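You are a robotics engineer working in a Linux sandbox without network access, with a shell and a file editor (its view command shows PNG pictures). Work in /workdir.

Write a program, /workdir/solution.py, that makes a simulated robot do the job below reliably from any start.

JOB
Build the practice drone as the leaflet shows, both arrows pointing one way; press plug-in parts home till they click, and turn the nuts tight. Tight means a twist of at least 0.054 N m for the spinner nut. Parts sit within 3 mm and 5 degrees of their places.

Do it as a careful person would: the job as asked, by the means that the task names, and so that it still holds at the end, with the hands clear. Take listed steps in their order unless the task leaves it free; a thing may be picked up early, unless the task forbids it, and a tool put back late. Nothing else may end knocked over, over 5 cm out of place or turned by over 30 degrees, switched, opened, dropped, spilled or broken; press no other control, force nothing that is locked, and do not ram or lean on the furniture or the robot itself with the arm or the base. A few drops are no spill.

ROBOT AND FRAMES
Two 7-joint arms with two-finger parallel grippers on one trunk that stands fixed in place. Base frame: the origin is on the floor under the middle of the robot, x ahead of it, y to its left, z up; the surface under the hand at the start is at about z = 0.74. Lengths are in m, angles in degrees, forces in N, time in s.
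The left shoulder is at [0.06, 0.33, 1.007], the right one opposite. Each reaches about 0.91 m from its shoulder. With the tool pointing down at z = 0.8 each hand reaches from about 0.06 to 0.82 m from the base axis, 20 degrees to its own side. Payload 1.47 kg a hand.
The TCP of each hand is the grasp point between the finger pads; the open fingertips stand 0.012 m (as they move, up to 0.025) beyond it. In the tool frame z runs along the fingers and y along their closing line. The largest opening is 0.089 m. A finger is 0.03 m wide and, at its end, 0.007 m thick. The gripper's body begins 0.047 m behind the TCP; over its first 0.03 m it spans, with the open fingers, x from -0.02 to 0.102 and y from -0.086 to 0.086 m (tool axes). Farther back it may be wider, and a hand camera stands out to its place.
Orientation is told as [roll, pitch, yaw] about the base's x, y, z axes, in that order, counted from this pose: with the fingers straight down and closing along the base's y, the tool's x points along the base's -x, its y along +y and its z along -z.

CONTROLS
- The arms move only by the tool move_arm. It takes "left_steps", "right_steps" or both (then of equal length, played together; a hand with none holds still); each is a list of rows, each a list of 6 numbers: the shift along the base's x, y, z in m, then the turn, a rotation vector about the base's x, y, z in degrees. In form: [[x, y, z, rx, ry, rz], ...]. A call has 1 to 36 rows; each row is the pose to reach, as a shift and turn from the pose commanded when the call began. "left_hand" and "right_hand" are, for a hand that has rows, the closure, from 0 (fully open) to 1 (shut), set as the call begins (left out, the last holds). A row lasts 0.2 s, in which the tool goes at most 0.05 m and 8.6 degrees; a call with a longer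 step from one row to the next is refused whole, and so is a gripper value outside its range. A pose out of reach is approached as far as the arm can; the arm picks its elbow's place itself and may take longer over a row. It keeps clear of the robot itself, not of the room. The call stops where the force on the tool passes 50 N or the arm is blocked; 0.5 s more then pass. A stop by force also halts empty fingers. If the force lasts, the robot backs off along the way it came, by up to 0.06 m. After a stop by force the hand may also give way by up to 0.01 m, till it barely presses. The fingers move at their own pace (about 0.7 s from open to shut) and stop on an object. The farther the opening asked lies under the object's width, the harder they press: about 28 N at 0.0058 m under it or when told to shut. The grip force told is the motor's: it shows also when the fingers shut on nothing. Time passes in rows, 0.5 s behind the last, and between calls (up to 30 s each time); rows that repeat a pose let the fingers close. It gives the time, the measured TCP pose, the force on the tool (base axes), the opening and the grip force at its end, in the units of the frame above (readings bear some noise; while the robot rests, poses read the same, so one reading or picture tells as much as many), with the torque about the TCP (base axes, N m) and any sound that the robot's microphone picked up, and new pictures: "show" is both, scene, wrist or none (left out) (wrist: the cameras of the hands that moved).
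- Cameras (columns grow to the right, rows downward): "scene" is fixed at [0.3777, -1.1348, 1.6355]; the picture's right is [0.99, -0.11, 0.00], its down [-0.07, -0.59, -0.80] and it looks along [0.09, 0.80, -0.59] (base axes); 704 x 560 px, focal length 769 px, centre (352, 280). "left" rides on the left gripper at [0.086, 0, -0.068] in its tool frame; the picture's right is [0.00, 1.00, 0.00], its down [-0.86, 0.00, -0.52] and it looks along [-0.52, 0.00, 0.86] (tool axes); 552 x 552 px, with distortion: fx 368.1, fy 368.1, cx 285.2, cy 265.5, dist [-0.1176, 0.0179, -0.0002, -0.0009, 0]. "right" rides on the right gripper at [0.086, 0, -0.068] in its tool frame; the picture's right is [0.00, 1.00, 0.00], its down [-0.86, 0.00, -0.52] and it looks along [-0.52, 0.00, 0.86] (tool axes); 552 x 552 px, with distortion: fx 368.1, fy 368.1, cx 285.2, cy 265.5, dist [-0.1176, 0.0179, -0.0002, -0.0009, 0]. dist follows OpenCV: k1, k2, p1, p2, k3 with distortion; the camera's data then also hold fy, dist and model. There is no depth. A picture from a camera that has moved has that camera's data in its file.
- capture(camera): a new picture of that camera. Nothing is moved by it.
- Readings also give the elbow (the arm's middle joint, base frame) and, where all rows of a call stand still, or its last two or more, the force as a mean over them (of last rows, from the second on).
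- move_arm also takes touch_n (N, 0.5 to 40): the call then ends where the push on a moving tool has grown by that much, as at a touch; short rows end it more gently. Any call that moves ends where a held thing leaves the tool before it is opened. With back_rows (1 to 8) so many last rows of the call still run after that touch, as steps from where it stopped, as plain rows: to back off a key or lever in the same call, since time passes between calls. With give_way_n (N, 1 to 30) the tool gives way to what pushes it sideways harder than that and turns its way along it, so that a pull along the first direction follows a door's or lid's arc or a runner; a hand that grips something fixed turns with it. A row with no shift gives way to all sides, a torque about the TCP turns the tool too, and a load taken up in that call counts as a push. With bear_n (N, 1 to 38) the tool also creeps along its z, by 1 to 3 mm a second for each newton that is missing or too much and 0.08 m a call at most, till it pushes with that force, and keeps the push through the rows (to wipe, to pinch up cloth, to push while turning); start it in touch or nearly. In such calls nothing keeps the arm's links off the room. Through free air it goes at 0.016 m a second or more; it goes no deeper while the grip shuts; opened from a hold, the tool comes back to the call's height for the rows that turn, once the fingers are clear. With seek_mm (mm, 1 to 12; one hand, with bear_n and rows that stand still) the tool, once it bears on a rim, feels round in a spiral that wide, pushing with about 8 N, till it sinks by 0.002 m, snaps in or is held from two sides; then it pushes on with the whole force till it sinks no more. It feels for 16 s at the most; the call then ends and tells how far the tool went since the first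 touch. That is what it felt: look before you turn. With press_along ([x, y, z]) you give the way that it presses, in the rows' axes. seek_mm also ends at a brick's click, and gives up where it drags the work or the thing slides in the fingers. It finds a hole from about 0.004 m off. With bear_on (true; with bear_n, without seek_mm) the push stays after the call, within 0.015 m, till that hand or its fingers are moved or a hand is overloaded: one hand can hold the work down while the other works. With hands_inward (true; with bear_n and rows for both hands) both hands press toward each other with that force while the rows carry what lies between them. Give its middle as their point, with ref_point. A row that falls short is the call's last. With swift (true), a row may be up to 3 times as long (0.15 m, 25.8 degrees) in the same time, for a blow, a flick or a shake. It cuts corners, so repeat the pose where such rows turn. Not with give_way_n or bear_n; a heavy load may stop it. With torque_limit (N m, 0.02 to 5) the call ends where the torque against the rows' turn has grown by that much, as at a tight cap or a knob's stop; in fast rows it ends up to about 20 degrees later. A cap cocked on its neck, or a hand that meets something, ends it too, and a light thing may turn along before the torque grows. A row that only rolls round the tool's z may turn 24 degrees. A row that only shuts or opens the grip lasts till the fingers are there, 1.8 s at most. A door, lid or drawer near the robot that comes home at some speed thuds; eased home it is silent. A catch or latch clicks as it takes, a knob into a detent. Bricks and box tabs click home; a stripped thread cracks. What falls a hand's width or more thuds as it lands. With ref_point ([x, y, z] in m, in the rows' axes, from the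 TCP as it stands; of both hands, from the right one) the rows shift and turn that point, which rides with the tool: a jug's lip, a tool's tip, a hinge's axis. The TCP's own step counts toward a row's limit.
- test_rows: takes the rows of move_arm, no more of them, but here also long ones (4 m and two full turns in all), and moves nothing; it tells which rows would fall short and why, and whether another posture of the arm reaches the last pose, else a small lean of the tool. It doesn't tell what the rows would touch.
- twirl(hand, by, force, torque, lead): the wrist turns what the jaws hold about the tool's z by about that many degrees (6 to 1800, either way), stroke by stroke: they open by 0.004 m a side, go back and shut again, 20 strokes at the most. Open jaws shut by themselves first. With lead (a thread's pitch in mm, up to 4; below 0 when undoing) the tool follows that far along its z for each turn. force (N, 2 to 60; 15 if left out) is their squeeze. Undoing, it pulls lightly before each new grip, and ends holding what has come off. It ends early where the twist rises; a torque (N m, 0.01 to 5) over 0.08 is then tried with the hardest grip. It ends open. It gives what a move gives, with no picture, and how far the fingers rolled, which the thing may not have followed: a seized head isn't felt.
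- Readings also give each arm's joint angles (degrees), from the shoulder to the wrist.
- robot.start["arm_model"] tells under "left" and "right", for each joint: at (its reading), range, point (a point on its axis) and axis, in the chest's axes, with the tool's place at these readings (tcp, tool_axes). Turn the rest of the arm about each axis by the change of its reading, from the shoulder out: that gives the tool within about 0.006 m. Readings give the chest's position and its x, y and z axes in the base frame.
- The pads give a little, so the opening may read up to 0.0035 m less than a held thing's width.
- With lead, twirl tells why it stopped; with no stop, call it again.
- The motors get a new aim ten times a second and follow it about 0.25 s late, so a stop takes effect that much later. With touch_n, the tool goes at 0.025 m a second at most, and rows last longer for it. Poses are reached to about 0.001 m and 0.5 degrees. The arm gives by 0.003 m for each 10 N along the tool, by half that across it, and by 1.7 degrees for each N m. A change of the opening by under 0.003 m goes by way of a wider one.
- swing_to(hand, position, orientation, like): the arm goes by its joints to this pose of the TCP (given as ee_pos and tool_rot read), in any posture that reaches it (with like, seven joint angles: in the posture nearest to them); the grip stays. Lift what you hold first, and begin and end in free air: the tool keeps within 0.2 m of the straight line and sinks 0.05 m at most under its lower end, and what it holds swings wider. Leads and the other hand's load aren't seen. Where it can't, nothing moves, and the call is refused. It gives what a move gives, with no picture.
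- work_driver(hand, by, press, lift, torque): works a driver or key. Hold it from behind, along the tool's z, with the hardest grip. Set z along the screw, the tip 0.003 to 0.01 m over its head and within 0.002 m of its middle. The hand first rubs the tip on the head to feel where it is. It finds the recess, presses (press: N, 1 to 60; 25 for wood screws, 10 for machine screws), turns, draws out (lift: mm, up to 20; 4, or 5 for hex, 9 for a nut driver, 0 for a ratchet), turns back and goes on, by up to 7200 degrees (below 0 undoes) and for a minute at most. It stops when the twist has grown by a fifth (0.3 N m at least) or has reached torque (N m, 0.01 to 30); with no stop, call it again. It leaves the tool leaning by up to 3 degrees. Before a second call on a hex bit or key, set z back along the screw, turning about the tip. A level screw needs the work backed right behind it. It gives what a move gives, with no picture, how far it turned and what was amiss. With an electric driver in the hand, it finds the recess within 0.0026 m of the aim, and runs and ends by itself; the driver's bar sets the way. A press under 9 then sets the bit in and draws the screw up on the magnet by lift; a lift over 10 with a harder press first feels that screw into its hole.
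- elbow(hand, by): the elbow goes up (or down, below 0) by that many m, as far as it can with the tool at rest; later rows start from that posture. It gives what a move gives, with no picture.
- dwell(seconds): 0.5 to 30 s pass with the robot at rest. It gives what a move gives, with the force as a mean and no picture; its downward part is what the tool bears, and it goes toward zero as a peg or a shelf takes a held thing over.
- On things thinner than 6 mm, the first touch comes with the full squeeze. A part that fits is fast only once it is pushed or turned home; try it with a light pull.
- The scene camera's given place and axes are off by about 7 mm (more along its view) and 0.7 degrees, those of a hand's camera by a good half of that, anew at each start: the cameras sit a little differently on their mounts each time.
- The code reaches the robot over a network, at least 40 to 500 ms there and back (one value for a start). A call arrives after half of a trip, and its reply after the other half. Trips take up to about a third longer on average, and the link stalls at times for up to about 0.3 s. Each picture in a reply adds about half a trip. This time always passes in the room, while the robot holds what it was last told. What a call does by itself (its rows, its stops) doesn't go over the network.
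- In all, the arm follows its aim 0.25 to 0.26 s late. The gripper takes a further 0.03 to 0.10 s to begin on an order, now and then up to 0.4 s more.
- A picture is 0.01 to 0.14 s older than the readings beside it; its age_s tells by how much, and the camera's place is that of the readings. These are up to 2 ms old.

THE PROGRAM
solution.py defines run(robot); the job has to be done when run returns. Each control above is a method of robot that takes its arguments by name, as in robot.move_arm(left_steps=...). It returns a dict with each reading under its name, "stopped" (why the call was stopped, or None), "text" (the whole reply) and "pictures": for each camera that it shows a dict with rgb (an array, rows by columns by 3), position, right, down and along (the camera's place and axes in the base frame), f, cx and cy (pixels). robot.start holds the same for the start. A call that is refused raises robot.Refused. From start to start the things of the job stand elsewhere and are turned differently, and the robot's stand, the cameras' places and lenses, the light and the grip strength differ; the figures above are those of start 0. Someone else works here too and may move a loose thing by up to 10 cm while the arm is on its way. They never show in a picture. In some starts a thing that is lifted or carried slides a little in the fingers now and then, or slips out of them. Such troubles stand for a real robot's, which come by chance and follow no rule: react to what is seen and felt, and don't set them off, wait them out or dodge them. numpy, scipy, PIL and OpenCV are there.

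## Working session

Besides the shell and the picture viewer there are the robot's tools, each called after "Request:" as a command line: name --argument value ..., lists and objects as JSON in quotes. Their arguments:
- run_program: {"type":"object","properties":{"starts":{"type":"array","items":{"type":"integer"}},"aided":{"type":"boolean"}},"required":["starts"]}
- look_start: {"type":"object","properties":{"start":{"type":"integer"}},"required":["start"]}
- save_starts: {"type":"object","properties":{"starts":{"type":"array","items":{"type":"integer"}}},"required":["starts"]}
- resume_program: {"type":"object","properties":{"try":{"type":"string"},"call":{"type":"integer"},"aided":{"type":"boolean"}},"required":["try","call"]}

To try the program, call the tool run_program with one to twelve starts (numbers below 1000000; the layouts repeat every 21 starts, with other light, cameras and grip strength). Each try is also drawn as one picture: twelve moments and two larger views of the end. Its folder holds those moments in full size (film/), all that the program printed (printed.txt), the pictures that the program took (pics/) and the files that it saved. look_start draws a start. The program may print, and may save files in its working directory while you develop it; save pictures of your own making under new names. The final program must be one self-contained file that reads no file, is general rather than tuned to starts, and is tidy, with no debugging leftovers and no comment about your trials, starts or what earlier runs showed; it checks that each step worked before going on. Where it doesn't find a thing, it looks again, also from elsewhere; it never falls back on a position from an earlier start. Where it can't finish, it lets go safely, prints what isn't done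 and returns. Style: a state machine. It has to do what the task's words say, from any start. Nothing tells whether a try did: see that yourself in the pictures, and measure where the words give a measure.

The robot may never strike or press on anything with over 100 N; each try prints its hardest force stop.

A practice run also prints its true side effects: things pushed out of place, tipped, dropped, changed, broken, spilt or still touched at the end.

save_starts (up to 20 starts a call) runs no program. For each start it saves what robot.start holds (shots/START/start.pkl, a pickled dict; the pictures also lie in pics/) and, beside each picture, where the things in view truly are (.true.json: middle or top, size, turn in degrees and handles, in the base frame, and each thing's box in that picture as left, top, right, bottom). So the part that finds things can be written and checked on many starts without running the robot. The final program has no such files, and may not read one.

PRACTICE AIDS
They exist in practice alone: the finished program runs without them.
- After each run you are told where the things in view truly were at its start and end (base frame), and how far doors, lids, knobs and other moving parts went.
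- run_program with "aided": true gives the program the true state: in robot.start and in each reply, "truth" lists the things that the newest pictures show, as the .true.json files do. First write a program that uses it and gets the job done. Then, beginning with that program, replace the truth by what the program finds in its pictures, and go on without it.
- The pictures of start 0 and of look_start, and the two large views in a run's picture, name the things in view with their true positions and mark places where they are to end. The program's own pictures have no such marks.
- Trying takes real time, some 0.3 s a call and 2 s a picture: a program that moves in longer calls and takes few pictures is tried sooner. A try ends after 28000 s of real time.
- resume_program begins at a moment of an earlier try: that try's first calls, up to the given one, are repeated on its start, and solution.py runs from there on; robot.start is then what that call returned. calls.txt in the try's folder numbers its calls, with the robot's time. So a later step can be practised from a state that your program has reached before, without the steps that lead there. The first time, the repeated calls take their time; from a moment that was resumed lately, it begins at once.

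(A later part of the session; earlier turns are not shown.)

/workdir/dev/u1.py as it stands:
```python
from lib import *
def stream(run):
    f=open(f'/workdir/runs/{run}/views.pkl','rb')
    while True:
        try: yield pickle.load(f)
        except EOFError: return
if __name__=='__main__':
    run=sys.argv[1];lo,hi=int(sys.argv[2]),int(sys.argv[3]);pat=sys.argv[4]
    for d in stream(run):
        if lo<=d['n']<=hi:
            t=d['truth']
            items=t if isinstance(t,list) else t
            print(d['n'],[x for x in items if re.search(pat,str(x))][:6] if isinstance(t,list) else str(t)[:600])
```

View /workdir/runs/041_start103/film.png

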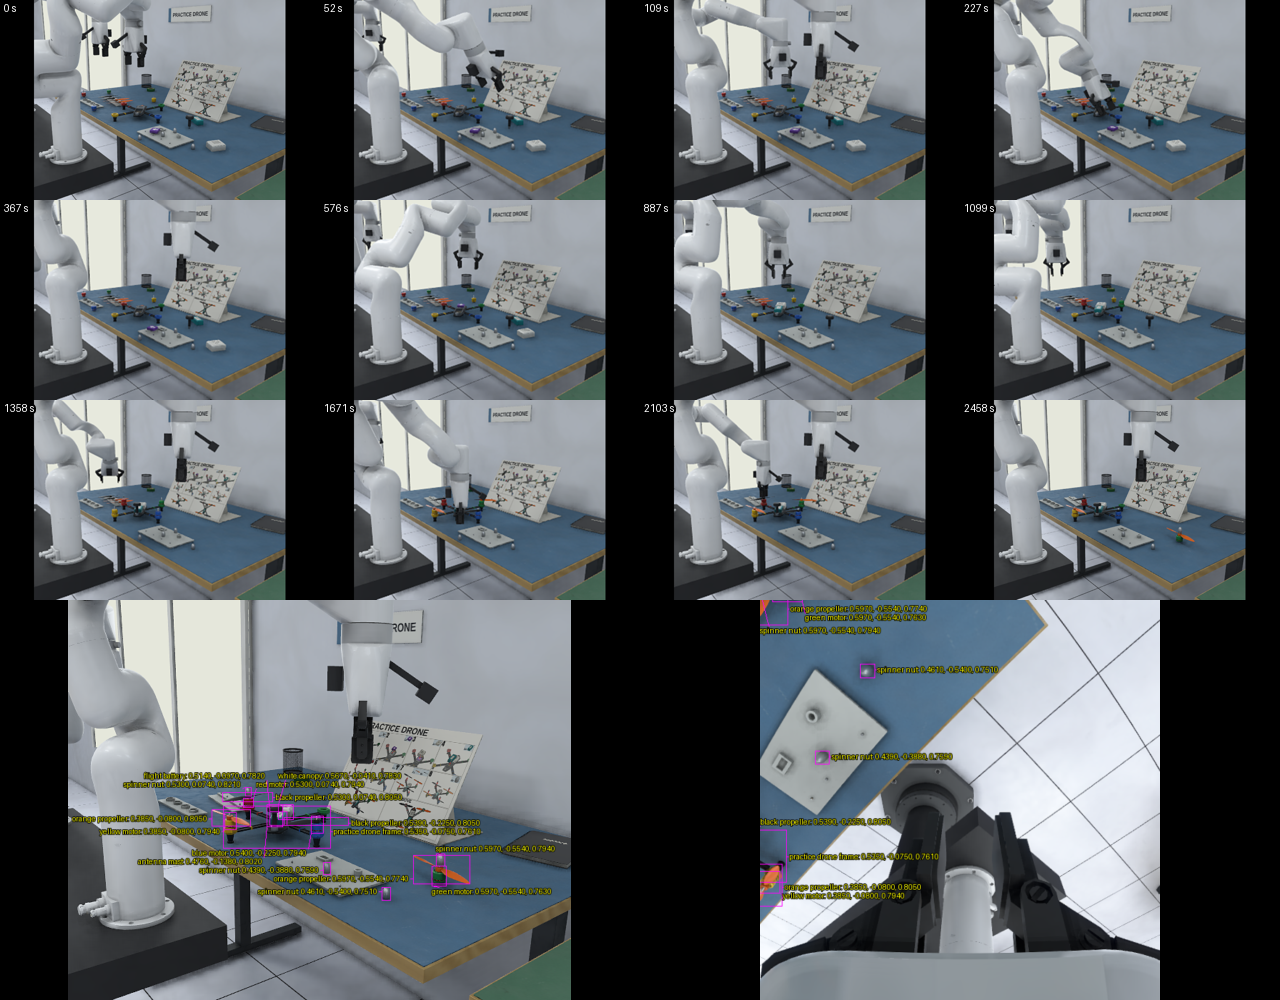

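```bash
cd /workdir/runs/041_start103 && ls; ls pics | wc -l; ls pics | tail -5; grep -n "twirl" calls.txt | head -30; head -3 calls.txt; cat ../../src/40_arm.py
```

```text
calls.txt
film
film.png
pics
printed.txt
solution.py
454
947_right.png
950_right.json
950_right.png
954_right.json
954_right.png
742:742 1997.0 s twirl
745:745 2056.5 s twirl
748:748 2100.3 s twirl
1 3.6 s swing_to
2 4.5 s move_arm
3 7.2 s swing_to
# ---------------------------------------------------------------- the arms

BENT_ELBOW = 45  # with a straighter elbow a pose counts as out of reach
CRUISE = 75 * MM  # the least height over the table at which anything travels
TORQUE = 0.08  # N m, for the nuts; tight is 0.054
PITCH = 0.8  # mm, of their thread


class Setback(Exception):
    """Something did not go as planned."""


class Bump(Setback):
    """The hand met something that was not known to be there."""


class FellShort(Setback):
    """The arm did not get as far as it was asked to."""


class Kinematics:
    """Inverse kinematics with the elbow up, for many poses at once."""

    def __init__(self, model, chest):
        self.at = np.array(model["at"], float)
        self.limits = np.array(model["range"], float)
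        self.points = np.array(model["point"]) + chest
        self.axes = unit(np.array(model["axis"], float))
        self.tcp = np.array(model["tcp"]) + chest
        self.tool = np.array(model["tool_axes"]).T
        self.shoulder = self.points[1]
        self.sense = np.sign(self.axes[0, 2])

    def forward(self, joints):
        count = len(joints)
        spin, offset = np.tile(np.eye(3), (count, 1, 1)), np.zeros((count, 3))
        axes, points = [], []
        for i in range(7):
            axis, point = spin @ self.axes[i], spin @ self.points[i] + offset
            angle = np.radians(joints[:, i, None] - self.at[i])
            joint = Rotation.from_rotvec(axis * angle).as_matrix()
            spin = joint @ spin
            offset = np.einsum("nij,nj->ni", joint, offset - point) + point
            axes.append(axis)
            points.append(point)
        tcp = spin @ self.tcp + offset
        axes, points = np.array(axes), np.array(points)
        jacobian = np.concatenate([np.cross(axes, tcp - points), 0.3 * axes], axis=2)
        return tcp, spin @ self.tool, jacobian.transpose(1, 2, 0)

    def solve(self, poses):
        """Joint angles for the poses, and whether each is well within reach."""
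        poses = np.array(poses).reshape(-1, 4, 4)
        azimuth = bearing((poses[:, :3, 3] - self.shoulder).T)
        joints = np.tile([0.0, 20, 0, 100, 0, 60, 0], (len(poses), 1))
        joints[:, 0] = self.sense * azimuth
        joints[:, 6] = self.sense * wrap(azimuth - bearing(poses[:, :3, 1].T) - 90)
        for _ in range(25):
            tcp, tool, jacobian = self.forward(joints)
            twist = Rotation.from_matrix(poses[:, :3, :3] @ tool.transpose(0, 2, 1))
            error = np.c_[poses[:, :3, 3] - tcp, 0.3 * twist.as_rotvec()]
            jacobian[:, :, 2] = 0
            across = jacobian.transpose(0, 2, 1)
            step = across @ np.linalg.solve(jacobian @ across + 1e-4 * np.eye(6), error[..., None])
            joints += np.clip(np.degrees(step[..., 0]), -15, 15)
        joints[:, 6] = wrap(joints[:, 6])
        inside = (joints > self.limits[:, 0] + 8) & (joints < self.limits[:, 1] - 8)
        return joints, (length(error) < 0.3 * MM) & inside.all(axis=1) & (joints[:, 3] > BENT_ELBOW)


class Arm:
    """One arm. Rows count from the last command; aim is where that command leaves the tool."""

    def __init__(self, robot, hand, sounds):
        self.robot, self.hand, self.sounds = robot, hand, sounds
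        self.kinematics = Kinematics(robot.start["arm_model"][hand], np.array(robot.start["chest position"]))
        self.shoulder = self.kinematics.shoulder
        self.side = np.sign(self.shoulder[1])
        self.lens = Lens()
        self.reply = robot.start
        self.aim = self.destination = self.pose
        self.shunned = []  # destinations at which something went wrong

    def read(self, name):
        return np.array(self.reply[f"{self.hand}_{name}"], float)

    @property
    def pose(self):
        pose = shift(self.read("ee_pos"))
        pose[:3, :3] = Rotation.from_euler("xyz", self.read("tool_rot"), degrees=True).as_matrix()
        return pose @ turn(Y * 180)

    @property
    def opening(self):
        return float(self.read("grip_width"))

    def azimuth(self, point):
        return bearing(point - self.shoulder)

    def distance(self, points):
        return length((points - self.shoulder)[..., :2])

    def stretch(self, poses):
        """How far the wrist is from the shoulder."""
        return length(poses[..., :3, 3] - 0.25 * poses[..., :3, 2] - self.shoulder)

    def drawn_in(self, pose, by):
        return shift(unit((self.shoulder - place(pose)) * [1, 1, 0]) * max(by, 0)) @ pose

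    def strain(self, poses):
        """How awkward each pose is; infinite if it is out of reach."""
        poses = np.reshape(poses, (-1, 4, 4))
        strain = np.full(len(poses), np.inf)
        hopeful = self.stretch(poses) < 0.74
        if hopeful.any():
            joints, reached = self.kinematics.solve(poses[hopeful])
            roll = abs(joints[:, 6])
            awkward = 0.02 * roll + 0.3 * np.maximum(roll - 120, 0) + 0.2 * np.maximum(60 - joints[:, 3], 0)
            across = -self.side * self.kinematics.sense * joints[:, 0]
            awkward += np.clip(30 - joints[:, 5], 0, 30) + np.maximum(across - 65, 0)
            strain[hopeful] = np.where(reached, awkward + 0.1 * abs(joints[:, 4]), np.inf)
        for pose in self.shunned:
            alike = (poses[:, :3, :3] * pose[:3, :3]).sum(axis=(1, 2)) > 1 + 2 * np.cos(np.radians(22))
            strain += 10 * (alike & (length((poses - pose)[:, :2, 3]) < 0.04))
        return strain

    def call(self, control, **arguments):
        try:
            self.reply = getattr(self.robot, control)(**arguments)
        except self.robot.Refused as refusal:
            raise Setback(str(refusal)) from refusal
        for heard in re.findall(r"heard: (.*)", self.reply["text"]):
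            self.sounds.extend(re.findall(r"snap|click|pop", heard))
        return self.reply["stopped"]

    def play(self, rows, opening=None, **options):
        if opening is not None:
            options[f"{self.hand}_hand"] = float(np.clip(1 - opening / OPEN, 0, 1))
        options[f"{self.hand}_steps"] = np.array(rows, float).tolist()
        return self.call("move_arm", **options)

    def stay(self, rows=1, **options):
        return self.play(np.zeros((rows, 6)), **options)

    def weigh(self):
        self.stay(10)
        return -self.read("mean force")[2]

    def look(self):
        self.stay(show="wrist")
        view = View(self.reply["pictures"][self.hand], self.lens, self.opening)
        self.aim = view.tool
        return view

    def follow(self, poses, **options):
        """Goes through the poses, one a row. Tells why it was stopped, if it was."""
        for first in range(0, len(poses), 20):
            batch = poses[first:first + 20]
            stopped = self.play([step_between(self.aim, pose) for pose in batch], **options)
            self.aim, miss = self.pose, step_between(self.pose, batch[-1])
            if stopped:
                return stopped
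            if length(miss[:3]) > 8 * MM or length(miss[3:]) > 4:
                raise FellShort("the arm fell short")
            self.aim = batch[-1]
        return None

    def line(self, goal, fast=30 * MM, slow=3 * MM):
        """Poses along a direct move that eases in and out, stays within reach and turns the way the wrist allows."""
        start = self.aim
        near = self.azimuth(place(start)) - self.kinematics.sense * self.read("joint angles")[6], self.azimuth(place(goal))
        first, last = (about + wrap(bearing(pose[:3, 1]) + 90 - about) for about, pose in zip(near, (start, goal)))
        if abs(wrap(last - first)) < 10:
            last = first + wrap(last - first)
        rest = step_between(start, moved_to(turn(Z * (first - last)) @ goal, place(goal)))
        span = max(length(rest[:3]), (abs(last - first) + length(rest[3:])) / 8 * fast, 0.1 * MM)
        steps = []
        while sum(steps) < span:
            steps.insert(len(steps) // 2, min(fast, slow * 1.5 ** max(0, len(steps) // 2 - 1)))
        poses = [nudged(nudged(start, rest * share), np.r_[0, 0, 0, Z * (last - first) * share])
                 for share in np.cumsum(steps) / sum(steps)]
        farthest = max(self.stretch(start), self.stretch(goal), 0.66)
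        return [self.drawn_in(pose, self.stretch(pose) - farthest) for pose in poses]

    def move(self, goal, fast=30 * MM, **options):
        stopped = self.follow(self.line(goal, fast), **options)
        if stopped:
            raise Bump(stopped) if "force" in stopped else Setback(stopped)

    def rise(self, height):
        """Goes up by that height, or as far as the arm reaches."""
        with contextlib.suppress(FellShort):
            self.move(raised(self.aim, height), fast=8 * MM)

    def creep(self, goal, force, pace=1.5 * MM):
        """Moves slowly; tells whether it met that force on the way."""
        return bool(self.follow(self.line(goal, pace), touch_n=force))

    def press(self, force, rows=np.zeros((3, 6)), **options):
        self.play(rows, bear_n=force, press_along=[0, 0, -1], **options)
        self.aim = self.pose

    def twirl(self, by, squeeze):
        """Turns a nut down its thread. Tells how far the fingers went, and whether they met the torque."""
        stopped = self.call("twirl", hand=self.hand, by=by, force=squeeze, torque=TORQUE, lead=PITCH)
        self.aim = self.pose
        return self.reply.get("fingers rolled", 0), "twist" in (stopped or "")

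    def travel(self, goal, room, load=None, **options):
        """Goes up, across and down to the goal, over everything in the room; load: points of what it holds."""
        self.destination = goal
        opening = max(self.opening, options.get("opening", 0))
        points = np.concatenate([*gripper_points(round(opening / MM)), *([] if load is None else [load])])
        if not self.is_at(goal, 0.02, 10):
            path = np.array(self.line(goal, 10 * MM, 10 * MM) + [self.aim])
            lack = np.maximum(room.intrusion(path, opening, load) + 0.02,
                              TABLE + CRUISE - spread(path, points)[..., 2].min(axis=1))
            level = (path[:, 2, 3] + lack)[lack > 0].max(initial=0)
            if abs(self.read("joint angles")[2]) > 60:
                self.call("elbow", hand=self.hand, by=0.2)
            if level > self.aim[2, 3] + 5 * MM:
                self.move(raised(self.aim, level - self.aim[2, 3]))
            self.cross(raised(goal, level - goal[2, 3]) if level > goal[2, 3] + 5 * MM else goal, **options)
        if apply(goal, points)[:, 2].min() < TABLE + CRUISE - 0.01:
            options.update(touch_n=8, fast=4 * MM)
        if not self.is_at(goal, 0.1 * MM, 0.1) or abs(options.get("opening", self.opening) - self.opening) > 2 * MM:
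            self.move(goal, **options)

    def cross(self, goal, **options):
        """Moves through free air: by rows, or else, where the wrist flips over on the way, by the joints."""
        with contextlib.suppress(FellShort):
            self.move(goal, **options)
            if abs(self.read("joint angles")[4]) < 110:
                return
        self.rise(0.08)
        self.swing(raised(goal, 0.08))

    def is_at(self, goal, distance, angle):
        step = step_between(self.aim, goal)
        return length(step[:3]) < distance and length(step[3:]) < angle

    def swing(self, goal):
        angles = Rotation.from_matrix((goal @ turn(Y * 180))[:3, :3]).as_euler("xyz", degrees=True)
        limits = self.kinematics.limits
        like = np.clip(self.kinematics.solve(goal)[0][0], limits[:, 0] + 3, limits[:, 1] - 3)
        stopped = self.call("swing_to", hand=self.hand, position=place(goal).tolist(),
                            orientation=angles.tolist(), like=like.tolist())
        self.aim = self.pose if stopped else goal
        if stopped:
            raise Setback(stopped)

    def climb(self):
        """Goes up to where a swing is safe, drawing in if the arm is stretched."""
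        if self.aim[2, 3] < TABLE + 0.2:
            with contextlib.suppress(FellShort):
                self.move(self.drawn_in(raised(self.aim, TABLE + 0.22 - self.aim[2, 3]), self.distance(place(self.aim)) - 0.66))

    def park(self):
        self.climb()
        self.swing(tool_pose([0.33, 0.6 * self.side, TABLE + 0.31], 45 * self.side))
```

```bash
cd /workdir/runs/041_start103 && ls pics | grep png | sed 's/.png//' | tr '\n' ' ' | cut -c1-2600; echo; cat pics/954_right.json | tr -d ' \n' | cut -c1-700; echo; cat ../../dev/pic.py; cat ../../dev/build.sh
```

```text
000_left 000_right 000_scene 005_left 007_left 010_left 013_left 015_left 018_left 020_left 023_left 025_left 030_right 033_right 035_right 038_right 040_right 043_right 045_right 048_right 050_right 053_right 055_right 058_right 060_right 063_right 067_left 069_left 072_left 074_left 077_left 082_right 086_right 096_right 106_right 108_right 112_right 115_right 125_right 127_right 131_right 137_right 140_right 153_right 155_right 162_right 165_right 169_right 181_right 183_right 187_right 193_right 201_left 206_left 208_left 213_left 219_left 223_right 226_right 231_right 235_right 237_right 246_right 249_right 255_right 264_right 270_right 273_right 276_right 283_right 294_right 296_right 299_right 302_right 309_right 321_right 323_right 328_right 331_right 338_right 342_right 344_right 351_right 354_right 360_right 363_right 366_right 371_right 375_right 377_right 382_right 388_right 393_left 396_left 399_left 403_left 405_left 411_left 416_left 419_left 422_left 425_left 430_left 432_left 437_left 443_left 449_right 452_right 456_right 460_right 462_right 465_right 468_right 478_right 480_right 482_right 488_right 492_right 497_right 499_right 504_right 510_right 516_left 520_left 522_left 526_left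 528_left 534_left 539_left 544_right 548_right 551_right 555_right 557_right 562_right 567_right 572_left 576_left 580_left 584_left 586_left 591_left 596_left 598_left 601_left 605_left 610_left 612_left 617_left 623_left 626_left 629_left 632_left 636_left 638_left 644_left 650_left 652_left 655_left 658_left 662_left 664_left 669_left 674_left 680_right 684_right 693_right 695_right 700_right 703_right 708_right 712_right 714_right 717_right 720_right 729_right 731_right 734_right 738_right 744_right 748_right 750_right 754_right 761_right 765_right 775_right 777_right 781_left 785_left 791_left 795_left 797_left 800_left 820_left 825_right 828_right 834_right 838_right 840_right 844_right 846_right 849_right 853_right 863_right 865_right 867_right 873_right 878_right 882_right 884_right 887_right 889_right 896_right 902_right 907_right 912_right 917_right 922_right 927_right 931_right 934_right 937_right 940_right 943_right 947_right 950_right 954_right 

{"position":[0.6842,-0.5741,0.8742],"right":[-0.2242,-0.9746,0.0026],"down":[-0.8342,0.1932,0.5165],"along":[-0.5039,0.1136,-0.8563],"f":368.1,"cx":285.2,"cy":265.5,"fy":368.1,"dist":[-0.1176,0.0179,-0.0002,-0.0009,0],"model":"radial","age_s":0.028}

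from u1 import *
run=sys.argv[1];ns=[int(x) for x in sys.argv[2:]];ims=[]
for d in stream(run):
    if d['n'] in ns:
        im=cv2.imdecode(d['pic']['rgb'],1)[:,:,::-1].copy();cv2.putText(im,str(d['n']),(5,20),0,.6,(0,255,255),2);ims.append(im)
    if d['n']>max(ns): break
k=min(3,len(ims));ims+=[ims[0]*0]*(-len(ims)%k)
cv2.imwrite('/workdir/tmp/p.png',np.vstack([np.hstack(ims[i:i+k]) for i in range(0,len(ims),k)]))
#!/bin/bash
# build.sh [stop_after] [state file]
cd /workdir; cat src/*.py dev/trace.py > solution.py
echo "_STOP_AFTER = ${1:-99}" >> solution.py
if [ -n "$2" ]; then echo "_RESUME = '$(base64 -w0 $2)'" >> solution.py; else echo "_RESUME = None" >> solution.py; fi
python -m py_compile solution.py
```

```bash
cd /workdir && cat > dev/pp.py <<'EOF'
import sys,glob,cv2,numpy as np
run=sys.argv[1];ims=[]
for n in sys.argv[2:]:
    f=glob.glob(f'/workdir/runs/{run}/pics/{int(n):03d}_*.png')[0]
    im=cv2.imread(f);cv2.putText(im,f.split('/')[-1],(5,20),0,.6,(0,255,255),2);ims.append(im)
k=min(3,len(ims));ims+=[ims[0]*0]*(-len(ims)%k)
cv2.imwrite('/workdir/tmp/p.png',np.vstack([np.hstack(ims[i:i+k]) for i in range(0,len(ims),k)]))
EOF
python dev/pp.py 041_start103 82 86 96 131 137 140 838 849 863; dev/build.sh
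```

```text
(no output)
```

View /workdir/tmp/p.png

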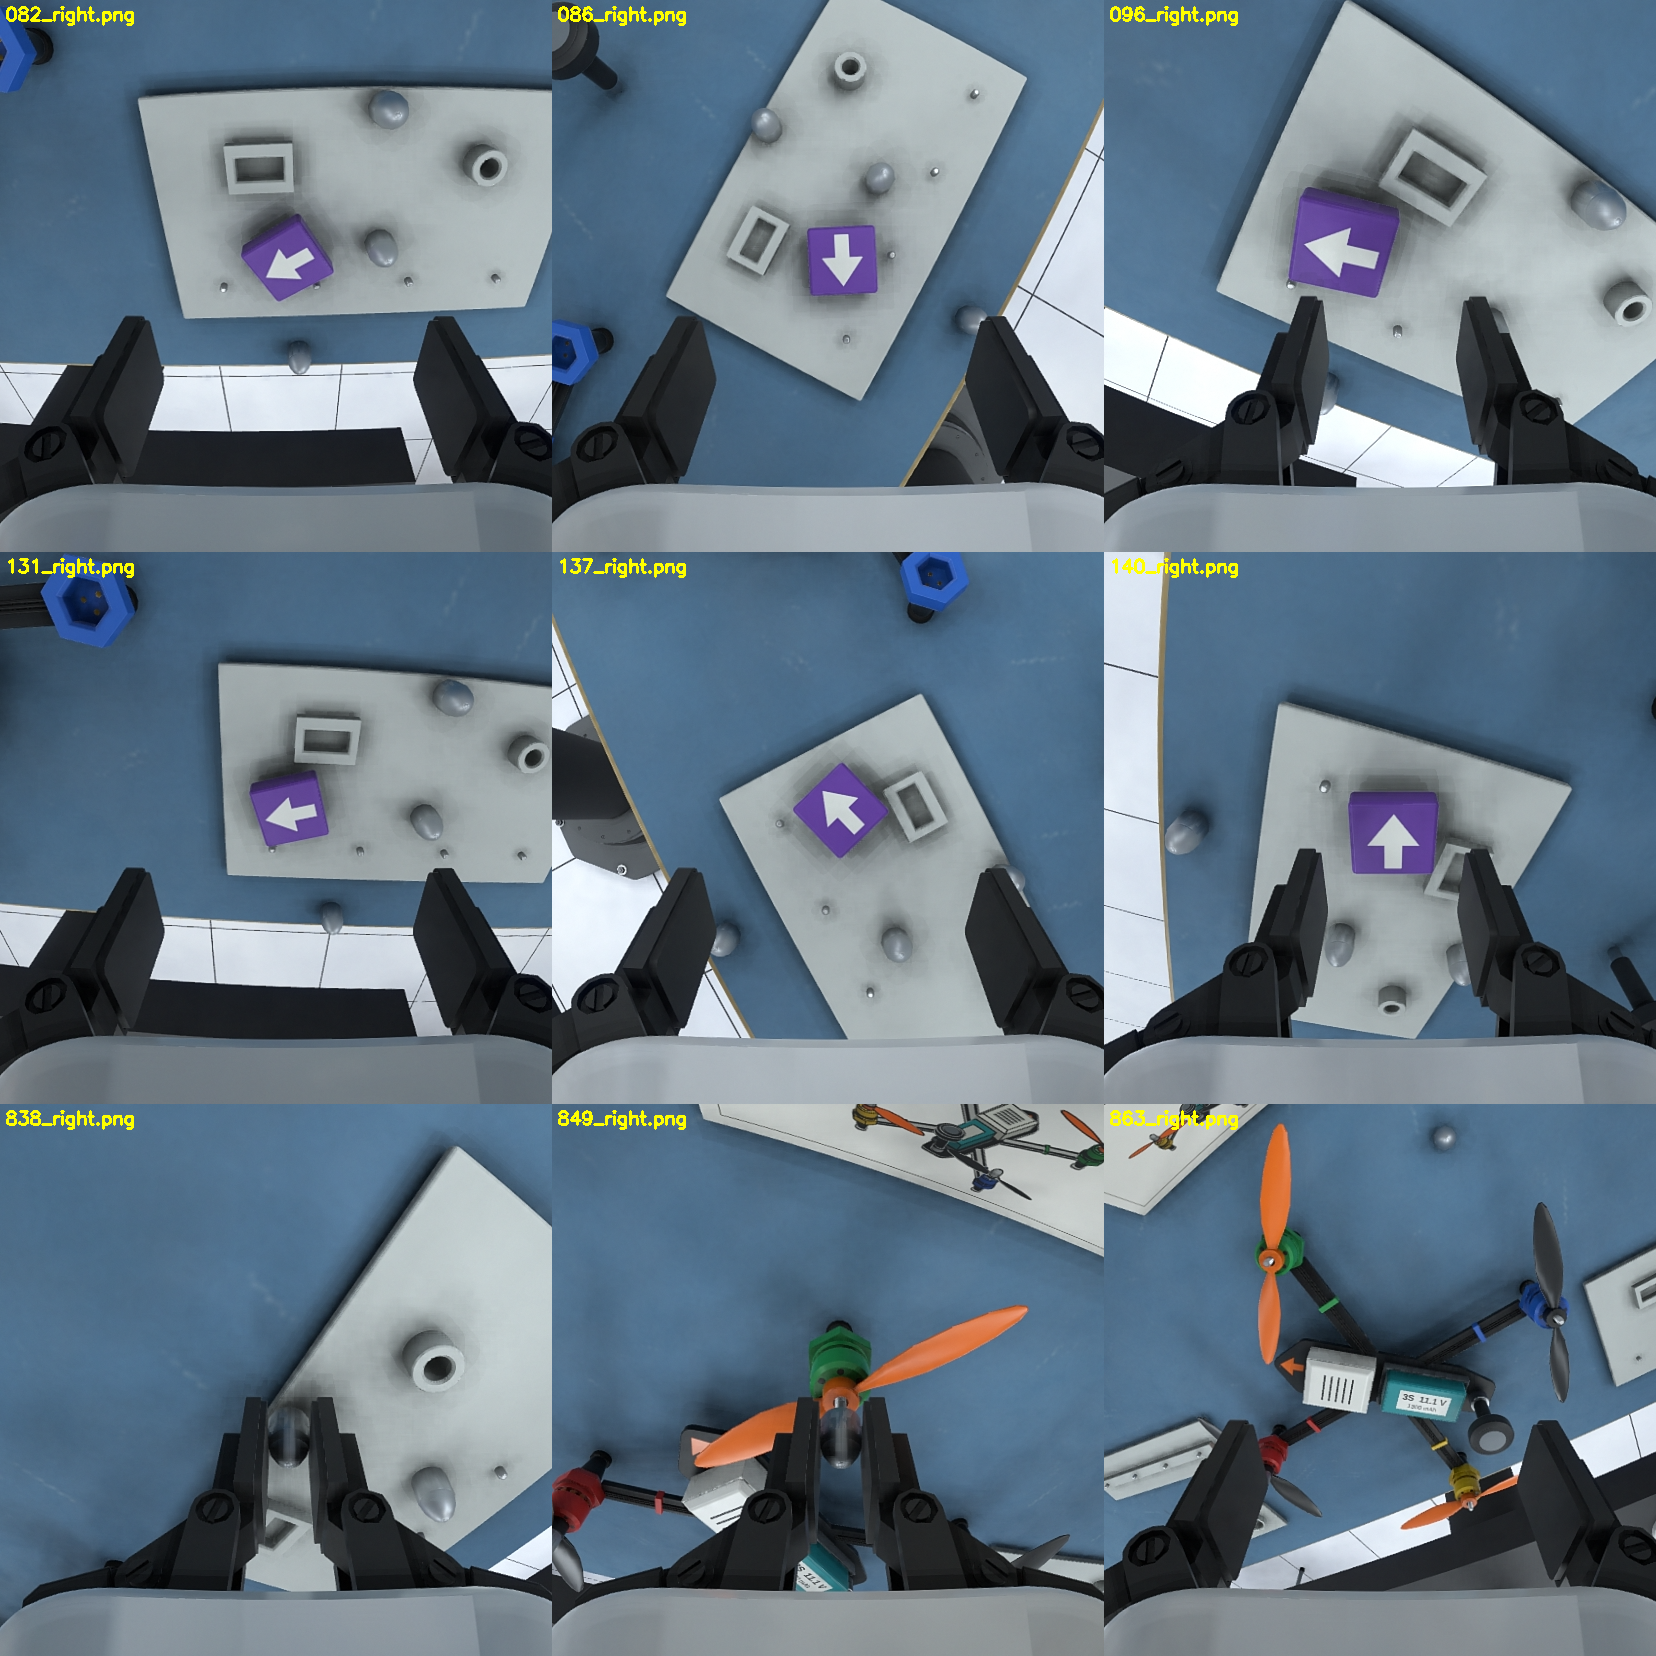

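Request:
run_program --starts '[103]'

```text
start 103: the program ran to its end; ended at 3058 s after 945 calls; force stops 0; side effects: none; picture: runs/042_start103/film.png
truly, at the start (base frame, m): practice drone frame middle [0.534, -0.073, 0.761], turned -43.0 degrees; black propeller middle [0.582, 0.328, 0.761], turned -9.0 degrees; orange propeller middle [0.566, 0.222, 0.761], turned -9.0 degrees; black propeller middle [0.574, 0.275, 0.761], turned -9.0 degrees; orange propeller middle [0.557, 0.168, 0.761], turned -9.0 degrees; red motor middle [0.466, 0.483, 0.763], turned -120.0 degrees; green motor middle [0.643, 0.466, 0.763], turned 117.0 degrees; blue motor middle [0.377, 0.139, 0.763], turned -159.0 degrees; yellow motor middle [0.761, 0.103, 0.763], turned -3.0 degrees; spinner nut middle [0.461, -0.54, 0.751], turned -161.0 degrees; spinner nut middle [0.35, -0.345, 0.751], turned 92.0 degrees; spinner nut middle [0.506, -0.384, 0.759], turned -60.0 degrees; spinner nut middle [0.437, -0.388, 0.759], turned -162.0 degrees; flight controller middle [0.433, -0.338, 0.757], turned 32.0 degrees; white canopy middle [0.537, -0.587, 0.753], turned -110.0 degrees; flight battery middle [0.696, -0.333, 0.752], turned 159.0 degrees
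truly, at the end (base frame, m): practice drone frame middle [0.533, -0.076, 0.761], turned -42.0 degrees; black propeller middle [0.526, 0.074, 0.805], turned 5.0 degrees; orange propeller middle [0.683, -0.069, 0.805], turned -30.0 degrees; black propeller middle [0.54, -0.226, 0.805], turned -16.0 degrees; orange propeller middle [0.383, -0.083, 0.805], turned -82.0 degrees; red motor middle [0.526, 0.074, 0.794], turned -161.0 degrees; green motor middle [0.683, -0.069, 0.794], turned 81.0 degrees; blue motor middle [0.54, -0.226, 0.794], turned -162.0 degrees; yellow motor middle [0.383, -0.083, 0.794], turned -100.0 degrees; spinner nut middle [0.683, -0.069, 0.821], turned -171.0 degrees; spinner nut middle [0.526, 0.074, 0.821], turned 142.0 degrees; spinner nut middle [0.383, -0.083, 0.821], turned -13.0 degrees; spinner nut middle [0.54, -0.226, 0.821], turned -74.0 degrees; white canopy middle [0.565, -0.041, 0.783], turned -42.0 degrees; flight battery middle [0.513, -0.098, 0.783], turned 137.0 degrees; antenna mast middle [0.475, -0.14, 0.802], turned -156.0 degrees
Trying again: the arm fell short
Trying again: the arm fell short
Trying again: the arm fell short
Trying again: the arm fell short
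Trying again: the arm fell short
Trying again: the arm fell short
Trying again: the arm fell short
Trying again: the nut did not go onto its shaft
Trying again: the arm fell short
Trying again: the arm fell short
Trying again: the arm fell short
Trying again: the spinner nut has moved
Trying again: stopped in row 5 (right hand): the held thing left the tool; the commanded pose is now the measured one
The drone is built.
done 16/16 sim 3057.8 real 2127
```

```bash
cd /workdir && grep -v genexpr runs/042_start103/trace.txt | grep -n -i "fell short\|did not go" | cut -c1-160 | head -20; grep -v genexpr runs/042_start103/trace.txt | grep -B7 -i "fell short" | cut -c1-190 | head -70
```

```text
92:## Trying again: the arm fell short
137:## Trying again: the arm fell short
149:## Trying again: the arm fell short
189:## Trying again: the arm fell short
277:## Trying again: the arm fell short
516:## Trying again: the arm fell short
954:## Trying again: the arm fell short
1028:## Trying again: the nut did not go onto its shaft
1084:## Trying again: the arm fell short
1123:## Trying again: the arm fell short
1171:## Trying again: the arm fell short
     find flight controller: ['0.87 [ 433.2 -338.1    8. ] y31.6 t0.0']
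     plan fit direct=True right cost 19 lean 0 w36 from [ 433.2 -338.1    8. ] y31.6 t0.0 to [566.3 -38.9  31. ] y-42.8 t0.0 0.4s
grasp [flight controller] real 135
  69 165.5 r elbow {'by': 0.2} [ 417.5 -303.8  105.6] y-60.9 t31.3 F[-0.1  0.1 -0.4] w88.7 J=[ 44 155 -37  35 109]   
  70 170.5 r move_20 {'hand': 0.46} [ 430.9 -334.9   99.4] y23.5 t2.4 F[ 0.7  0.3 -0.3] w47.7 J=[-12 150  -1  36 -24]   
  71 172.4 r move_6 {'hand': 0.46} [ 431.  -337.    99.7] y31.4 t0.2 F[-0.3 -0.3 -0.3] w47.7 J=[-12 147  -2  39 -31]   
  72 174.8 r move_8 {'touch_n': 8, 'hand': 0.46} [ 431.3 -336.7   72.4] y31.4 t0.3 F[0.5 0.3 0. ] w47.7 J=[-12 148  -1  34 -32]   
## Trying again: the arm fell short
--
  101 254.5 r move_4 {'hand': 1.0} [ 432.4 -334.6   46.1] y121.6 t0.1 F[ 0.  -0.5  0.2] w36.1 J=[  -1  149    0   28 -122]   
  102 255.4 r move_1 {'show': 'wrist'} [ 432.4 -334.6   46.1] y121.6 t0.1 F[-0.4  0.3  0.6] w36.1 J=[  -1  149    0   28 -122]   
     fit/grasp 0.75 n106 d[ 0.1 -0.6  0. ][-0.   0.   0.3]
  103 258.0 r move_8  [ 430.7 -336.    77.7] y121.6 t0.1 F[ 0.5 -0.6 -0.5] w36.1 J=[  -1  149    0   34 -122]   
carry [flight controller] real 180
  104 259.0 r move_1 {'show': 'wrist'} [ 430.7 -336.    77.6] y121.5 t0.1 F[0.5 0.4 0.1] w36.1 J=[  -1  149    0   34 -122]   
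  105 261.8 r move_9  [ 431.4 -335.   114.2] y121.6 t0.1 F[-0.1  0.   1.2] w36.1 J=[  -1  147    0   42 -122]   
## Trying again: the arm fell short
--
  107 264.0 r move_1 {'show': 'wrist'} [ 431.5 -335.   114.1] y121.5 t0.1 F[-0.4 -0.1  0.3] w36.1 J=[  -1  147    0   42 -122]   
  108 269.0 r move_20  [ 592.7 -456.2  112. ] y31.8 t0.4 F[-0.6  1.1  1. ] w36.1 J=[-10 107   5  51 -49]   
  109 272.2 r move_12 {'touch_n': 8} [ 592.5 -455.4   68. ] y31.8 t0.4 F[-0.2  0.2 -1. ] w36.1 J=[-10 109   6  45 -49]   
set_down [flight controller] real 189
  110 273.2 r move_1 {'show': 'wrist'} [ 592.6 -455.5   68.4] y31.8 t0.3 F[ 0.1  0.4 -1.2] w36.1 J=[-10 109   6  45 -49]   
  111 275.8 r move_8 {'touch_n': 2.5} [ 596.2 -456.5   43.6] y31.4 t0.2 F[-0.1  0.  -0.5] w36.1 J=[ -9 109   7  41 -49]   
  112 278.0 r move_7 {'touch_n': 2.5} [ 596.5 -456.7   39.1] y31.4 t0.2 F[ 0.1 -0.3 -0.4] w36.1 J=[ -9 109   7  41 -49]   
## Trying again: the arm fell short
--
  137 346.4 r move_5 {'hand': 0.0} [ 625.8 -470.2   98. ] y-108.0 t30.7 F[-0.1 -1.1 -1. ] w89.0 J=[-47  93   2  59 101]   
  138 347.4 r move_1 {'show': 'wrist'} [ 625.7 -470.    98.2] y-108.0 t30.7 F[-0.3  0.6  0.3] w89.0 J=[-47  93   2  59 101]   
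     find flight controller: ['0.87 [ 610.5 -506.9    0. ] y-118.7 t0.0']
     plan fit direct=True right cost 13 lean 0 w36 from [ 610.5 -506.9    0. ] y-118.7 t0.0 to [566.8 -39.   31. ] y-42.8 t0.0 0.4s
grasp [flight controller] real 230
  139 354.3 r move_15 {'hand': 0.46} [ 609.3 -507.1  100.2] y-118.6 t0.4 F[0.2 0.4 0.4] w48.7 J=[-37 100  24  54  85]   
  140 357.3 r move_11 {'touch_n': 8, 'hand': 0.46} [ 608.7 -506.    64.5] y-118.6 t0.4 F[0.5 0.4 0. ] w48.7 J=[-35 101  26  50  84]   
## Trying again: the arm fell short
--
  193 492.7 r move_4 {'hand': 1.0} [ 540.5 -585.6   39. ] y-20.0 t0.3 F[-0.4 -1.   0.4] w48.2 J=[  0 110   0  41  -8]   
  194 493.7 r move_1 {'show': 'wrist'} [ 540.5 -585.6   39. ] y-20.0 t0.3 F[-0.1  0.6  0.6] w48.2 J=[  0 110   0  41  -8]   
     fit/grasp 1.00 n299 d[-0.5  0.4  0. ][-0.  -0.   0.4]
  195 496.3 r move_8  [ 540.  -586.4   71.9] y-20.0 t0.3 F[-0.1 -0.7 -0.7] w48.2 J=[  0 110   0  45  -8]   
carry [canopy] real 303
  196 497.2 r move_1 {'show': 'wrist'} [ 540.  -586.3   71.7] y-20.0 t0.3 F[ 0.3  0.3 -1.1] w48.2 J=[  0 110   0  45  -8]   
  197 500.1 r move_9  [ 540.7 -586.5  115.4] y-20.0 t0.3 F[0.1 0.2 0.8] w48.2 J=[ -1 108   0  51  -8]   
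## Trying again: the arm fell short
--
  343 877.0 r move_4 {'hand': 1.0} [377.4 140.8  41.5] y66.2 t0.3 F[1.1 0.7 0.2] w27.9 J=[  0 104   0  44 -10]   
  344 878.0 r move_1 {'show': 'wrist'} [377.4 140.8  41.5] y66.2 t0.3 F[ 0.5  0.5 -0.8] w27.9 J=[  0 104   0  44 -10]   
     fit/grasp 0.78 n120 d[0.4 1.6 0. ][ 0.  -0.   0.3]
  345 880.5 r move_8  [378.4 139.6  73.5] y66.2 t0.3 F[-0.3 -0.4  0. ] w27.9 J=[  0 104   0  48 -10]   
carry [blue motor] real 534
  346 881.5 r move_1 {'show': 'wrist'} [378.2 139.7  73.2] y66.2 t0.3 F[-0.4 -0.5 -0.9] w27.9 J=[  0 104   0  48 -10]   
  347 884.5 r move_10  [376.4 141.2 120.5] y66.2 t0.3 F[-0.2 -0.2 -0.4] w27.9 J=[  1 102   0  54 -10]   
## Trying again: the arm fell short
--
  614 1693.4 r move_4 {'hand': 1.0} [ 508.3 -383.3   41.7] y0.1 t0.1 F[-1.4  0.3 -0.1] w16.2 J=[ -8 132   4  33 -10]   
  615 1694.4 r move_1 {'show': 'wrist'} [ 508.2 -383.3   41.7] y0.1 t0.1 F[ 0.8  1.1 -0.5] w16.2 J=[ -8 132   4  33 -10]   
     fit/grasp 1.00 n25 d[1.3 0.3 0. ][0.  0.  0.2]
  616 1697.0 r move_8  [ 510.3 -383.4   72.5] y0.1 t0.1 F[ 0.6 -0.9  0.3] w16.2 J=[ -8 131   3  38  -9]   
carry [spinner nut] real 1085
  617 1698.0 r move_1 {'show': 'wrist'} [ 510.3 -383.4   72.4] y0.1 t0.1 F[-0.1 -0.7 -0.6] w16.2 J=[ -8 131   3  38  -9]   
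  618 1701.2 r move_11  [ 510.4 -382.7  136.4] y0.1 t0.1 F[-0.2  0.  -0.4] w16.2 J=[ -9 128   1  48  -7]   
## Trying again: the arm fell short
--
     find spinner nut: ['0.83 [ 683.2 -213.6    0. ] y0.1 t0.0']
     plan fit direct=True right cost 4 lean 0 w16 from [ 683.2 -213.6    0. ] y0.1 t0.0 to [683.1 -68.   69.5] y-27.5 t0.0 0.2s
grasp [spinner nut] real 1248
  687 1907.0 r move_3  [ 679.8 -174.7  100.3] y-79.6 t31.1 F[-0.5  0.4  0.2] w88.8 J=[  9  71 -38  75 119]   
  688 1911.8 r move_20 {'hand': 0.68} [ 681.1 -209.7  100.1] y6.6 t2.8 F[-0.8  0.7 -0.2] w27.8 J=[ 35  86 -28  58  20]   
  689 1913.8 r move_6 {'hand': 0.68} [ 682.  -212.9   99.7] y14.7 t0.3 F[1.  0.2 0. ] w27.8 J=[ 36  82 -28  62  12]   
  690 1916.4 r move_9 {'touch_n': 8, 'hand': 0.68} [ 681.8 -213.5   70.9] y14.7 t0.3 F[-0.9  0.7  0.3] w27.8 J=[ 35  83 -29  59  12]   
```

```bash
cd /workdir && sed -n 1,62p src/20_vision.py; sed -n 1,60p dev/trace.py | cut -c1-220; grep -v genexpr runs/042_start103/trace.txt | sed -n 84,100p | cut -c1-200
```

```text
# ---------------------------------------------------------------- pictures

MOUNT = shift([0.0865, 0, -0.068]) @ turn(Z * 90) @ turn(X * -31.15)
TABLE_RGB = np.array([78, 106, 126])
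HUES = {  # hue, its tolerance, least saturation
    "red": (0, 10, 0.42), "orange": (21, 10, 0.5), "yellow": (48, 13, 0.45), "green": (135, 28, 0.3),
    "teal": (181, 11, 0.45), "blue": (224, 11, 0.5), "purple": (268, 22, 0.3),
}

Seen = namedtuple("Seen", "solids pose")
Edges = namedtuple("Edges", "view points normals pixels found")
Fit = namedtuple("Fit", "pose score count")


def table_pixels(rgb):
    rgb = rgb[::4, ::4].reshape(-1, 3) + 1.0
    blue, green = np.log(rgb[:, 2] / rgb[:, 0]), np.log(rgb[:, 1] / rgb[:, 0])
    return rgb[(blue > 0.25) & (blue < 0.95) & (green > 0.45 * blue) & (green < 0.85 * blue) & (rgb[:, 2] > 50)]


class Lens:
    """What is learnt about one hand camera: its error of mounting and its colour cast."""

    def __init__(self):
        self.error = np.zeros(7)  # shift in mm, turn in degrees, zoom in per cent
        self.gain = np.ones(3)

    def balance(self, views):
        """Sets the gain so that the blue table has the same colour in every camera."""
        self.gain = TABLE_RGB / np.median(np.concatenate([table_pixels(view.rgb[:330]) for view in views]), axis=0)


class View:
    """A picture from a hand camera, with the tool's pose at that moment."""

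    def __init__(self, picture, lens, opening):
        self.rgb, self.lens, self.opening = picture["rgb"], lens, opening
        self.focal = np.array([picture["f"], picture.get("fy", picture["f"])])
        self.centre = np.array([picture["cx"], picture["cy"]])
        self.distortion = np.array(picture.get("dist", np.zeros(5)), float)
        self.given = shift(picture["position"])
        self.given[:3, :3] = Rotation.from_matrix(np.c_[picture["right"], picture["down"], picture["along"]]).as_matrix()
        self.tool = self.given @ inverse(MOUNT)

    @property
    def camera(self):
        return self.given @ shift(self.lens.error[:3] * MM) @ turn(self.lens.error[3:6])

    @property
    def gripper(self):
        return Seen(fingers(round(self.opening / MM), 0.7), self.tool)

    def project(self, points):
        local = apply(inverse(self.camera), points)
        depth = np.maximum(local[..., 2], 1e-3)
        a, b = local[..., 0] / depth, local[..., 1] / depth
        k1, k2, p1, p2 = self.distortion[:4]
        r = a * a + b * b
        bent = 1 + k1 * r + k2 * r * r
        flat = np.stack([a * bent + 2 * p1 * a * b + p2 * (r + 2 * a * a),
                         b * bent + p1 * (r + 2 * b * b) + 2 * p2 * a * b], axis=-1)
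        return flat * self.focal * (1 + self.lens.error[6] / 100) + self.centre


# ================================================================ development tracing
import time as _time, pickle as _pickle, sys as _sys, base64 as _b64, zlib as _zlib, traceback as _tb
_LOG = open("trace.txt", "w"); _N = [0, 0]; _T0 = _time.time(); _JOB = []
np.set_printoptions(suppress=True, linewidth=200)
def _log(*a): print(*a, file=_LOG, flush=True)
_print = print
def print(*a, **k):
    if "file" in k or not str(a[0]).startswith("Fitted"): _print(*a, **k)
    if "file" not in k: _print("##", *a, file=_LOG, flush=True)
def _p(pose): return f"{((place(pose) - Z * TABLE) / MM).round(1)} y{bearing(pose[:3, 0]):.1f} t{min(tilt(pose), 180 - tilt(pose)):.1f}"
_call = Arm.call
def _traced_call(self, control, **k):
    n = len(self.sounds); _N[0] += 1
    try: r = _call(self, control, **k)
    except Setback as e:
        _N[0] -= 1; _log(f"  REFUSED {control} {e}"); raise
    o = self.reply; rows = k.get(self.hand + "_steps")
    opts = {a.replace(self.hand + "_", ""): (round(b, 2) if isinstance(b, float) else b) for a, b in k.items() if not isinstance(b, list) and a != "hand"}
    extra = {a: b for a, b in o.items() if a not in ("stopped", "text", "time_s", "pictures", "truth") and not a.startswith(("left", "right", "chest", "stopped", "heard"))}
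    if control == "move_arm" and len(rows) == 5 and not np.any(rows): extra["mean"] = self.read("mean force").tolist()
    _log(f"  {_N[0]} {o['time_s']} {self.hand[0]} {control[:5]}{len(rows) if rows else ''} {opts or ''} {_p(self.pose)} F{self.read('contact_force')} w{self.opening / MM:.1f} J={self.read('joint angles')[2:].round().asty
    if o.get("pictures"):
        pic = dict(o["pictures"][self.hand]); pic["rgb"] = cv2.imencode(".jpg", pic["rgb"], [cv2.IMWRITE_JPEG_QUALITY, 98, cv2.IMWRITE_JPEG_SAMPLING_FACTOR, cv2.IMWRITE_JPEG_SAMPLING_FACTOR_444])[1]
        _pickle.dump(dict(n=_N[0], pic=pic, hand=self.hand, opening=self.opening, truth=o.get("truth"), state=_state(_JOB[0], False)), _VIEWS); _VIEWS.flush()
    return r
_VIEWS = open("views.pkl", "wb")
Arm.call = _traced_call
_fit = fit
def fit(views, solids, pose, *a, **k):
    r = _fit(views, solids, pose, *a, **k); who = _sys._getframe(1).f_code.co_name
    if not who.startswith("examine"):
        s = step_between(pose, r.pose); _log(f"     fit/{who} {r.score:.2f} n{r.count} d{(s[:3] / MM).round(1)}{s[3:].round(1)}")
    return r
_find = find
def find(kind, *a, **k):
    r = _find(kind, *a, **k); _log(f"     find {kind.name}:", [f"{f.score:.2f} {_p(f.pose)}" for f in r]); return r
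_NAMES = {k.name: k for k in KINDS}
def _state(job, full=True):
    d = dict(frame=job.frame, done=[(s.kind.name, s.seat, s.arm) for s in job.done], todo=[(s.kind.name, s.seat, s.arm) for s in job.todo],
             loose=[(p.kind.name, p.pose) for p in job.loose], part=job.loose.index(job.part) if job.part in job.loose else None, held=job.held,
             arm=job.arms.index(job.arm), arms=[(a.lens.error, a.lens.gain, a.aim, None) for a in job.arms], n=_N[0])
    if full: d.update(ground=job.ground and job.ground.__dict__, start={k: job.arms[0].robot.start[k] for k in ("arm_model", "chest position")})
    return d
def _restore(job, d):
    job.frame, job.held = d["frame"], d["held"]
    job.done, job.todo = ([Step(_NAMES[n], s, a) for n, s, a in d[key]] for key in ("done", "todo"))
    job.loose = [Part(_NAMES[n], p) for n, p in d["loose"]]; job.arm = job.arms[d["arm"]]; _N[0] = d["n"]
    job.part = None if d["part"] is None else job.loose[d["part"]]
    for a, v in zip(job.arms, d["arms"]): a.lens.error, a.lens.gain, a.aim, a.bias = v
    if d.get("ground"): job.ground = Ground.__new__(Ground); job.ground.__dict__.update(d["ground"])
def _wrap(name):
    f = getattr(Job, name)
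    def g(self, *a, **k):
        if name == "choose":
            open(f"state_{_N[0]:04d}.pkz", "wb").write(_zlib.compress(_pickle.dumps(_state(self))))
            if len(self.done) >= _STOP_AFTER: return None
        t = _time.process_time()
        if name != "make_plan": _log(f"{name} [{self.part.kind.name if self.part else ''}] real {_time.time() - _T0:.0f}")
  68 161.0 r move_1 {'show': 'wrist'} [ 417.4 -303.8  105.5] y-60.9 t31.3 F[-0.1  0.1  0.1] w88.7 J=[ 69 157 -10  29  89]   
     find flight controller: ['0.87 [ 433.2 -338.1    8. ] y31.6 t0.0']
     plan fit direct=True right cost 19 lean 0 w36 from [ 433.2 -338.1    8. ] y31.6 t0.0 to [566.3 -38.9  31. ] y-42.8 t0.0 0.4s
grasp [flight controller] real 135
  69 165.5 r elbow {'by': 0.2} [ 417.5 -303.8  105.6] y-60.9 t31.3 F[-0.1  0.1 -0.4] w88.7 J=[ 44 155 -37  35 109]   
  70 170.5 r move_20 {'hand': 0.46} [ 430.9 -334.9   99.4] y23.5 t2.4 F[ 0.7  0.3 -0.3] w47.7 J=[-12 150  -1  36 -24]   
  71 172.4 r move_6 {'hand': 0.46} [ 431.  -337.    99.7] y31.4 t0.2 F[-0.3 -0.3 -0.3] w47.7 J=[-12 147  -2  39 -31]   
  72 174.8 r move_8 {'touch_n': 8, 'hand': 0.46} [ 431.3 -336.7   72.4] y31.4 t0.3 F[0.5 0.3 0. ] w47.7 J=[-12 148  -1  34 -32]   
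## Trying again: the arm fell short
recover [flight controller] real 139
  73 175.8 r move_1  [ 431.4 -336.7   72.8] y31.4 t0.3 F[ 0.2 -0.4 -0.5] w47.7 J=[-12 148  -1  34 -32]   
  74 177.4 r move_3 {'hand': 0.37} [ 431.4 -336.7   72.8] y31.4 t0.3 F[ 0.5  0.  -0.2] w55.5 J=[-12 148  -1  34 -32]   
  75 180.1 r move_10  [ 431.  -336.8  121.2] y31.5 t0.3 F[ 0.2 -0.5  0.8] w55.5 J=[-11 146  -3  44 -30]   
  76 183.5 r move_13  [ 431.1 -338.2  220.4] y31.4 t0.3 F[-0.1  0.   0.1] w55.5 J=[-10 136  -4  62 -29]   
  77 185.6 r swing  [ 329.7 -600.6  309.9] y-45.3 t0.2 F[0.6 0.1 0.3] w55.5 J=[  0 122   0  77   0]   
  78 190.6 r move_20 {'hand': 0.0} [ 473.2 -174.   261.4] y45.6 t0.1 F[ 1.  -0.6  0.1] w88.7 J=[ 29 118   4  68 -28]   
  79 193.8 r move_12 {'hand': 0.0} [536.9  24.8 240. ] y88.1 t0.3 F[ 0.4 -0.3 -0.3] w88.7 J=[ 37  82 -17  75 -41]   
```

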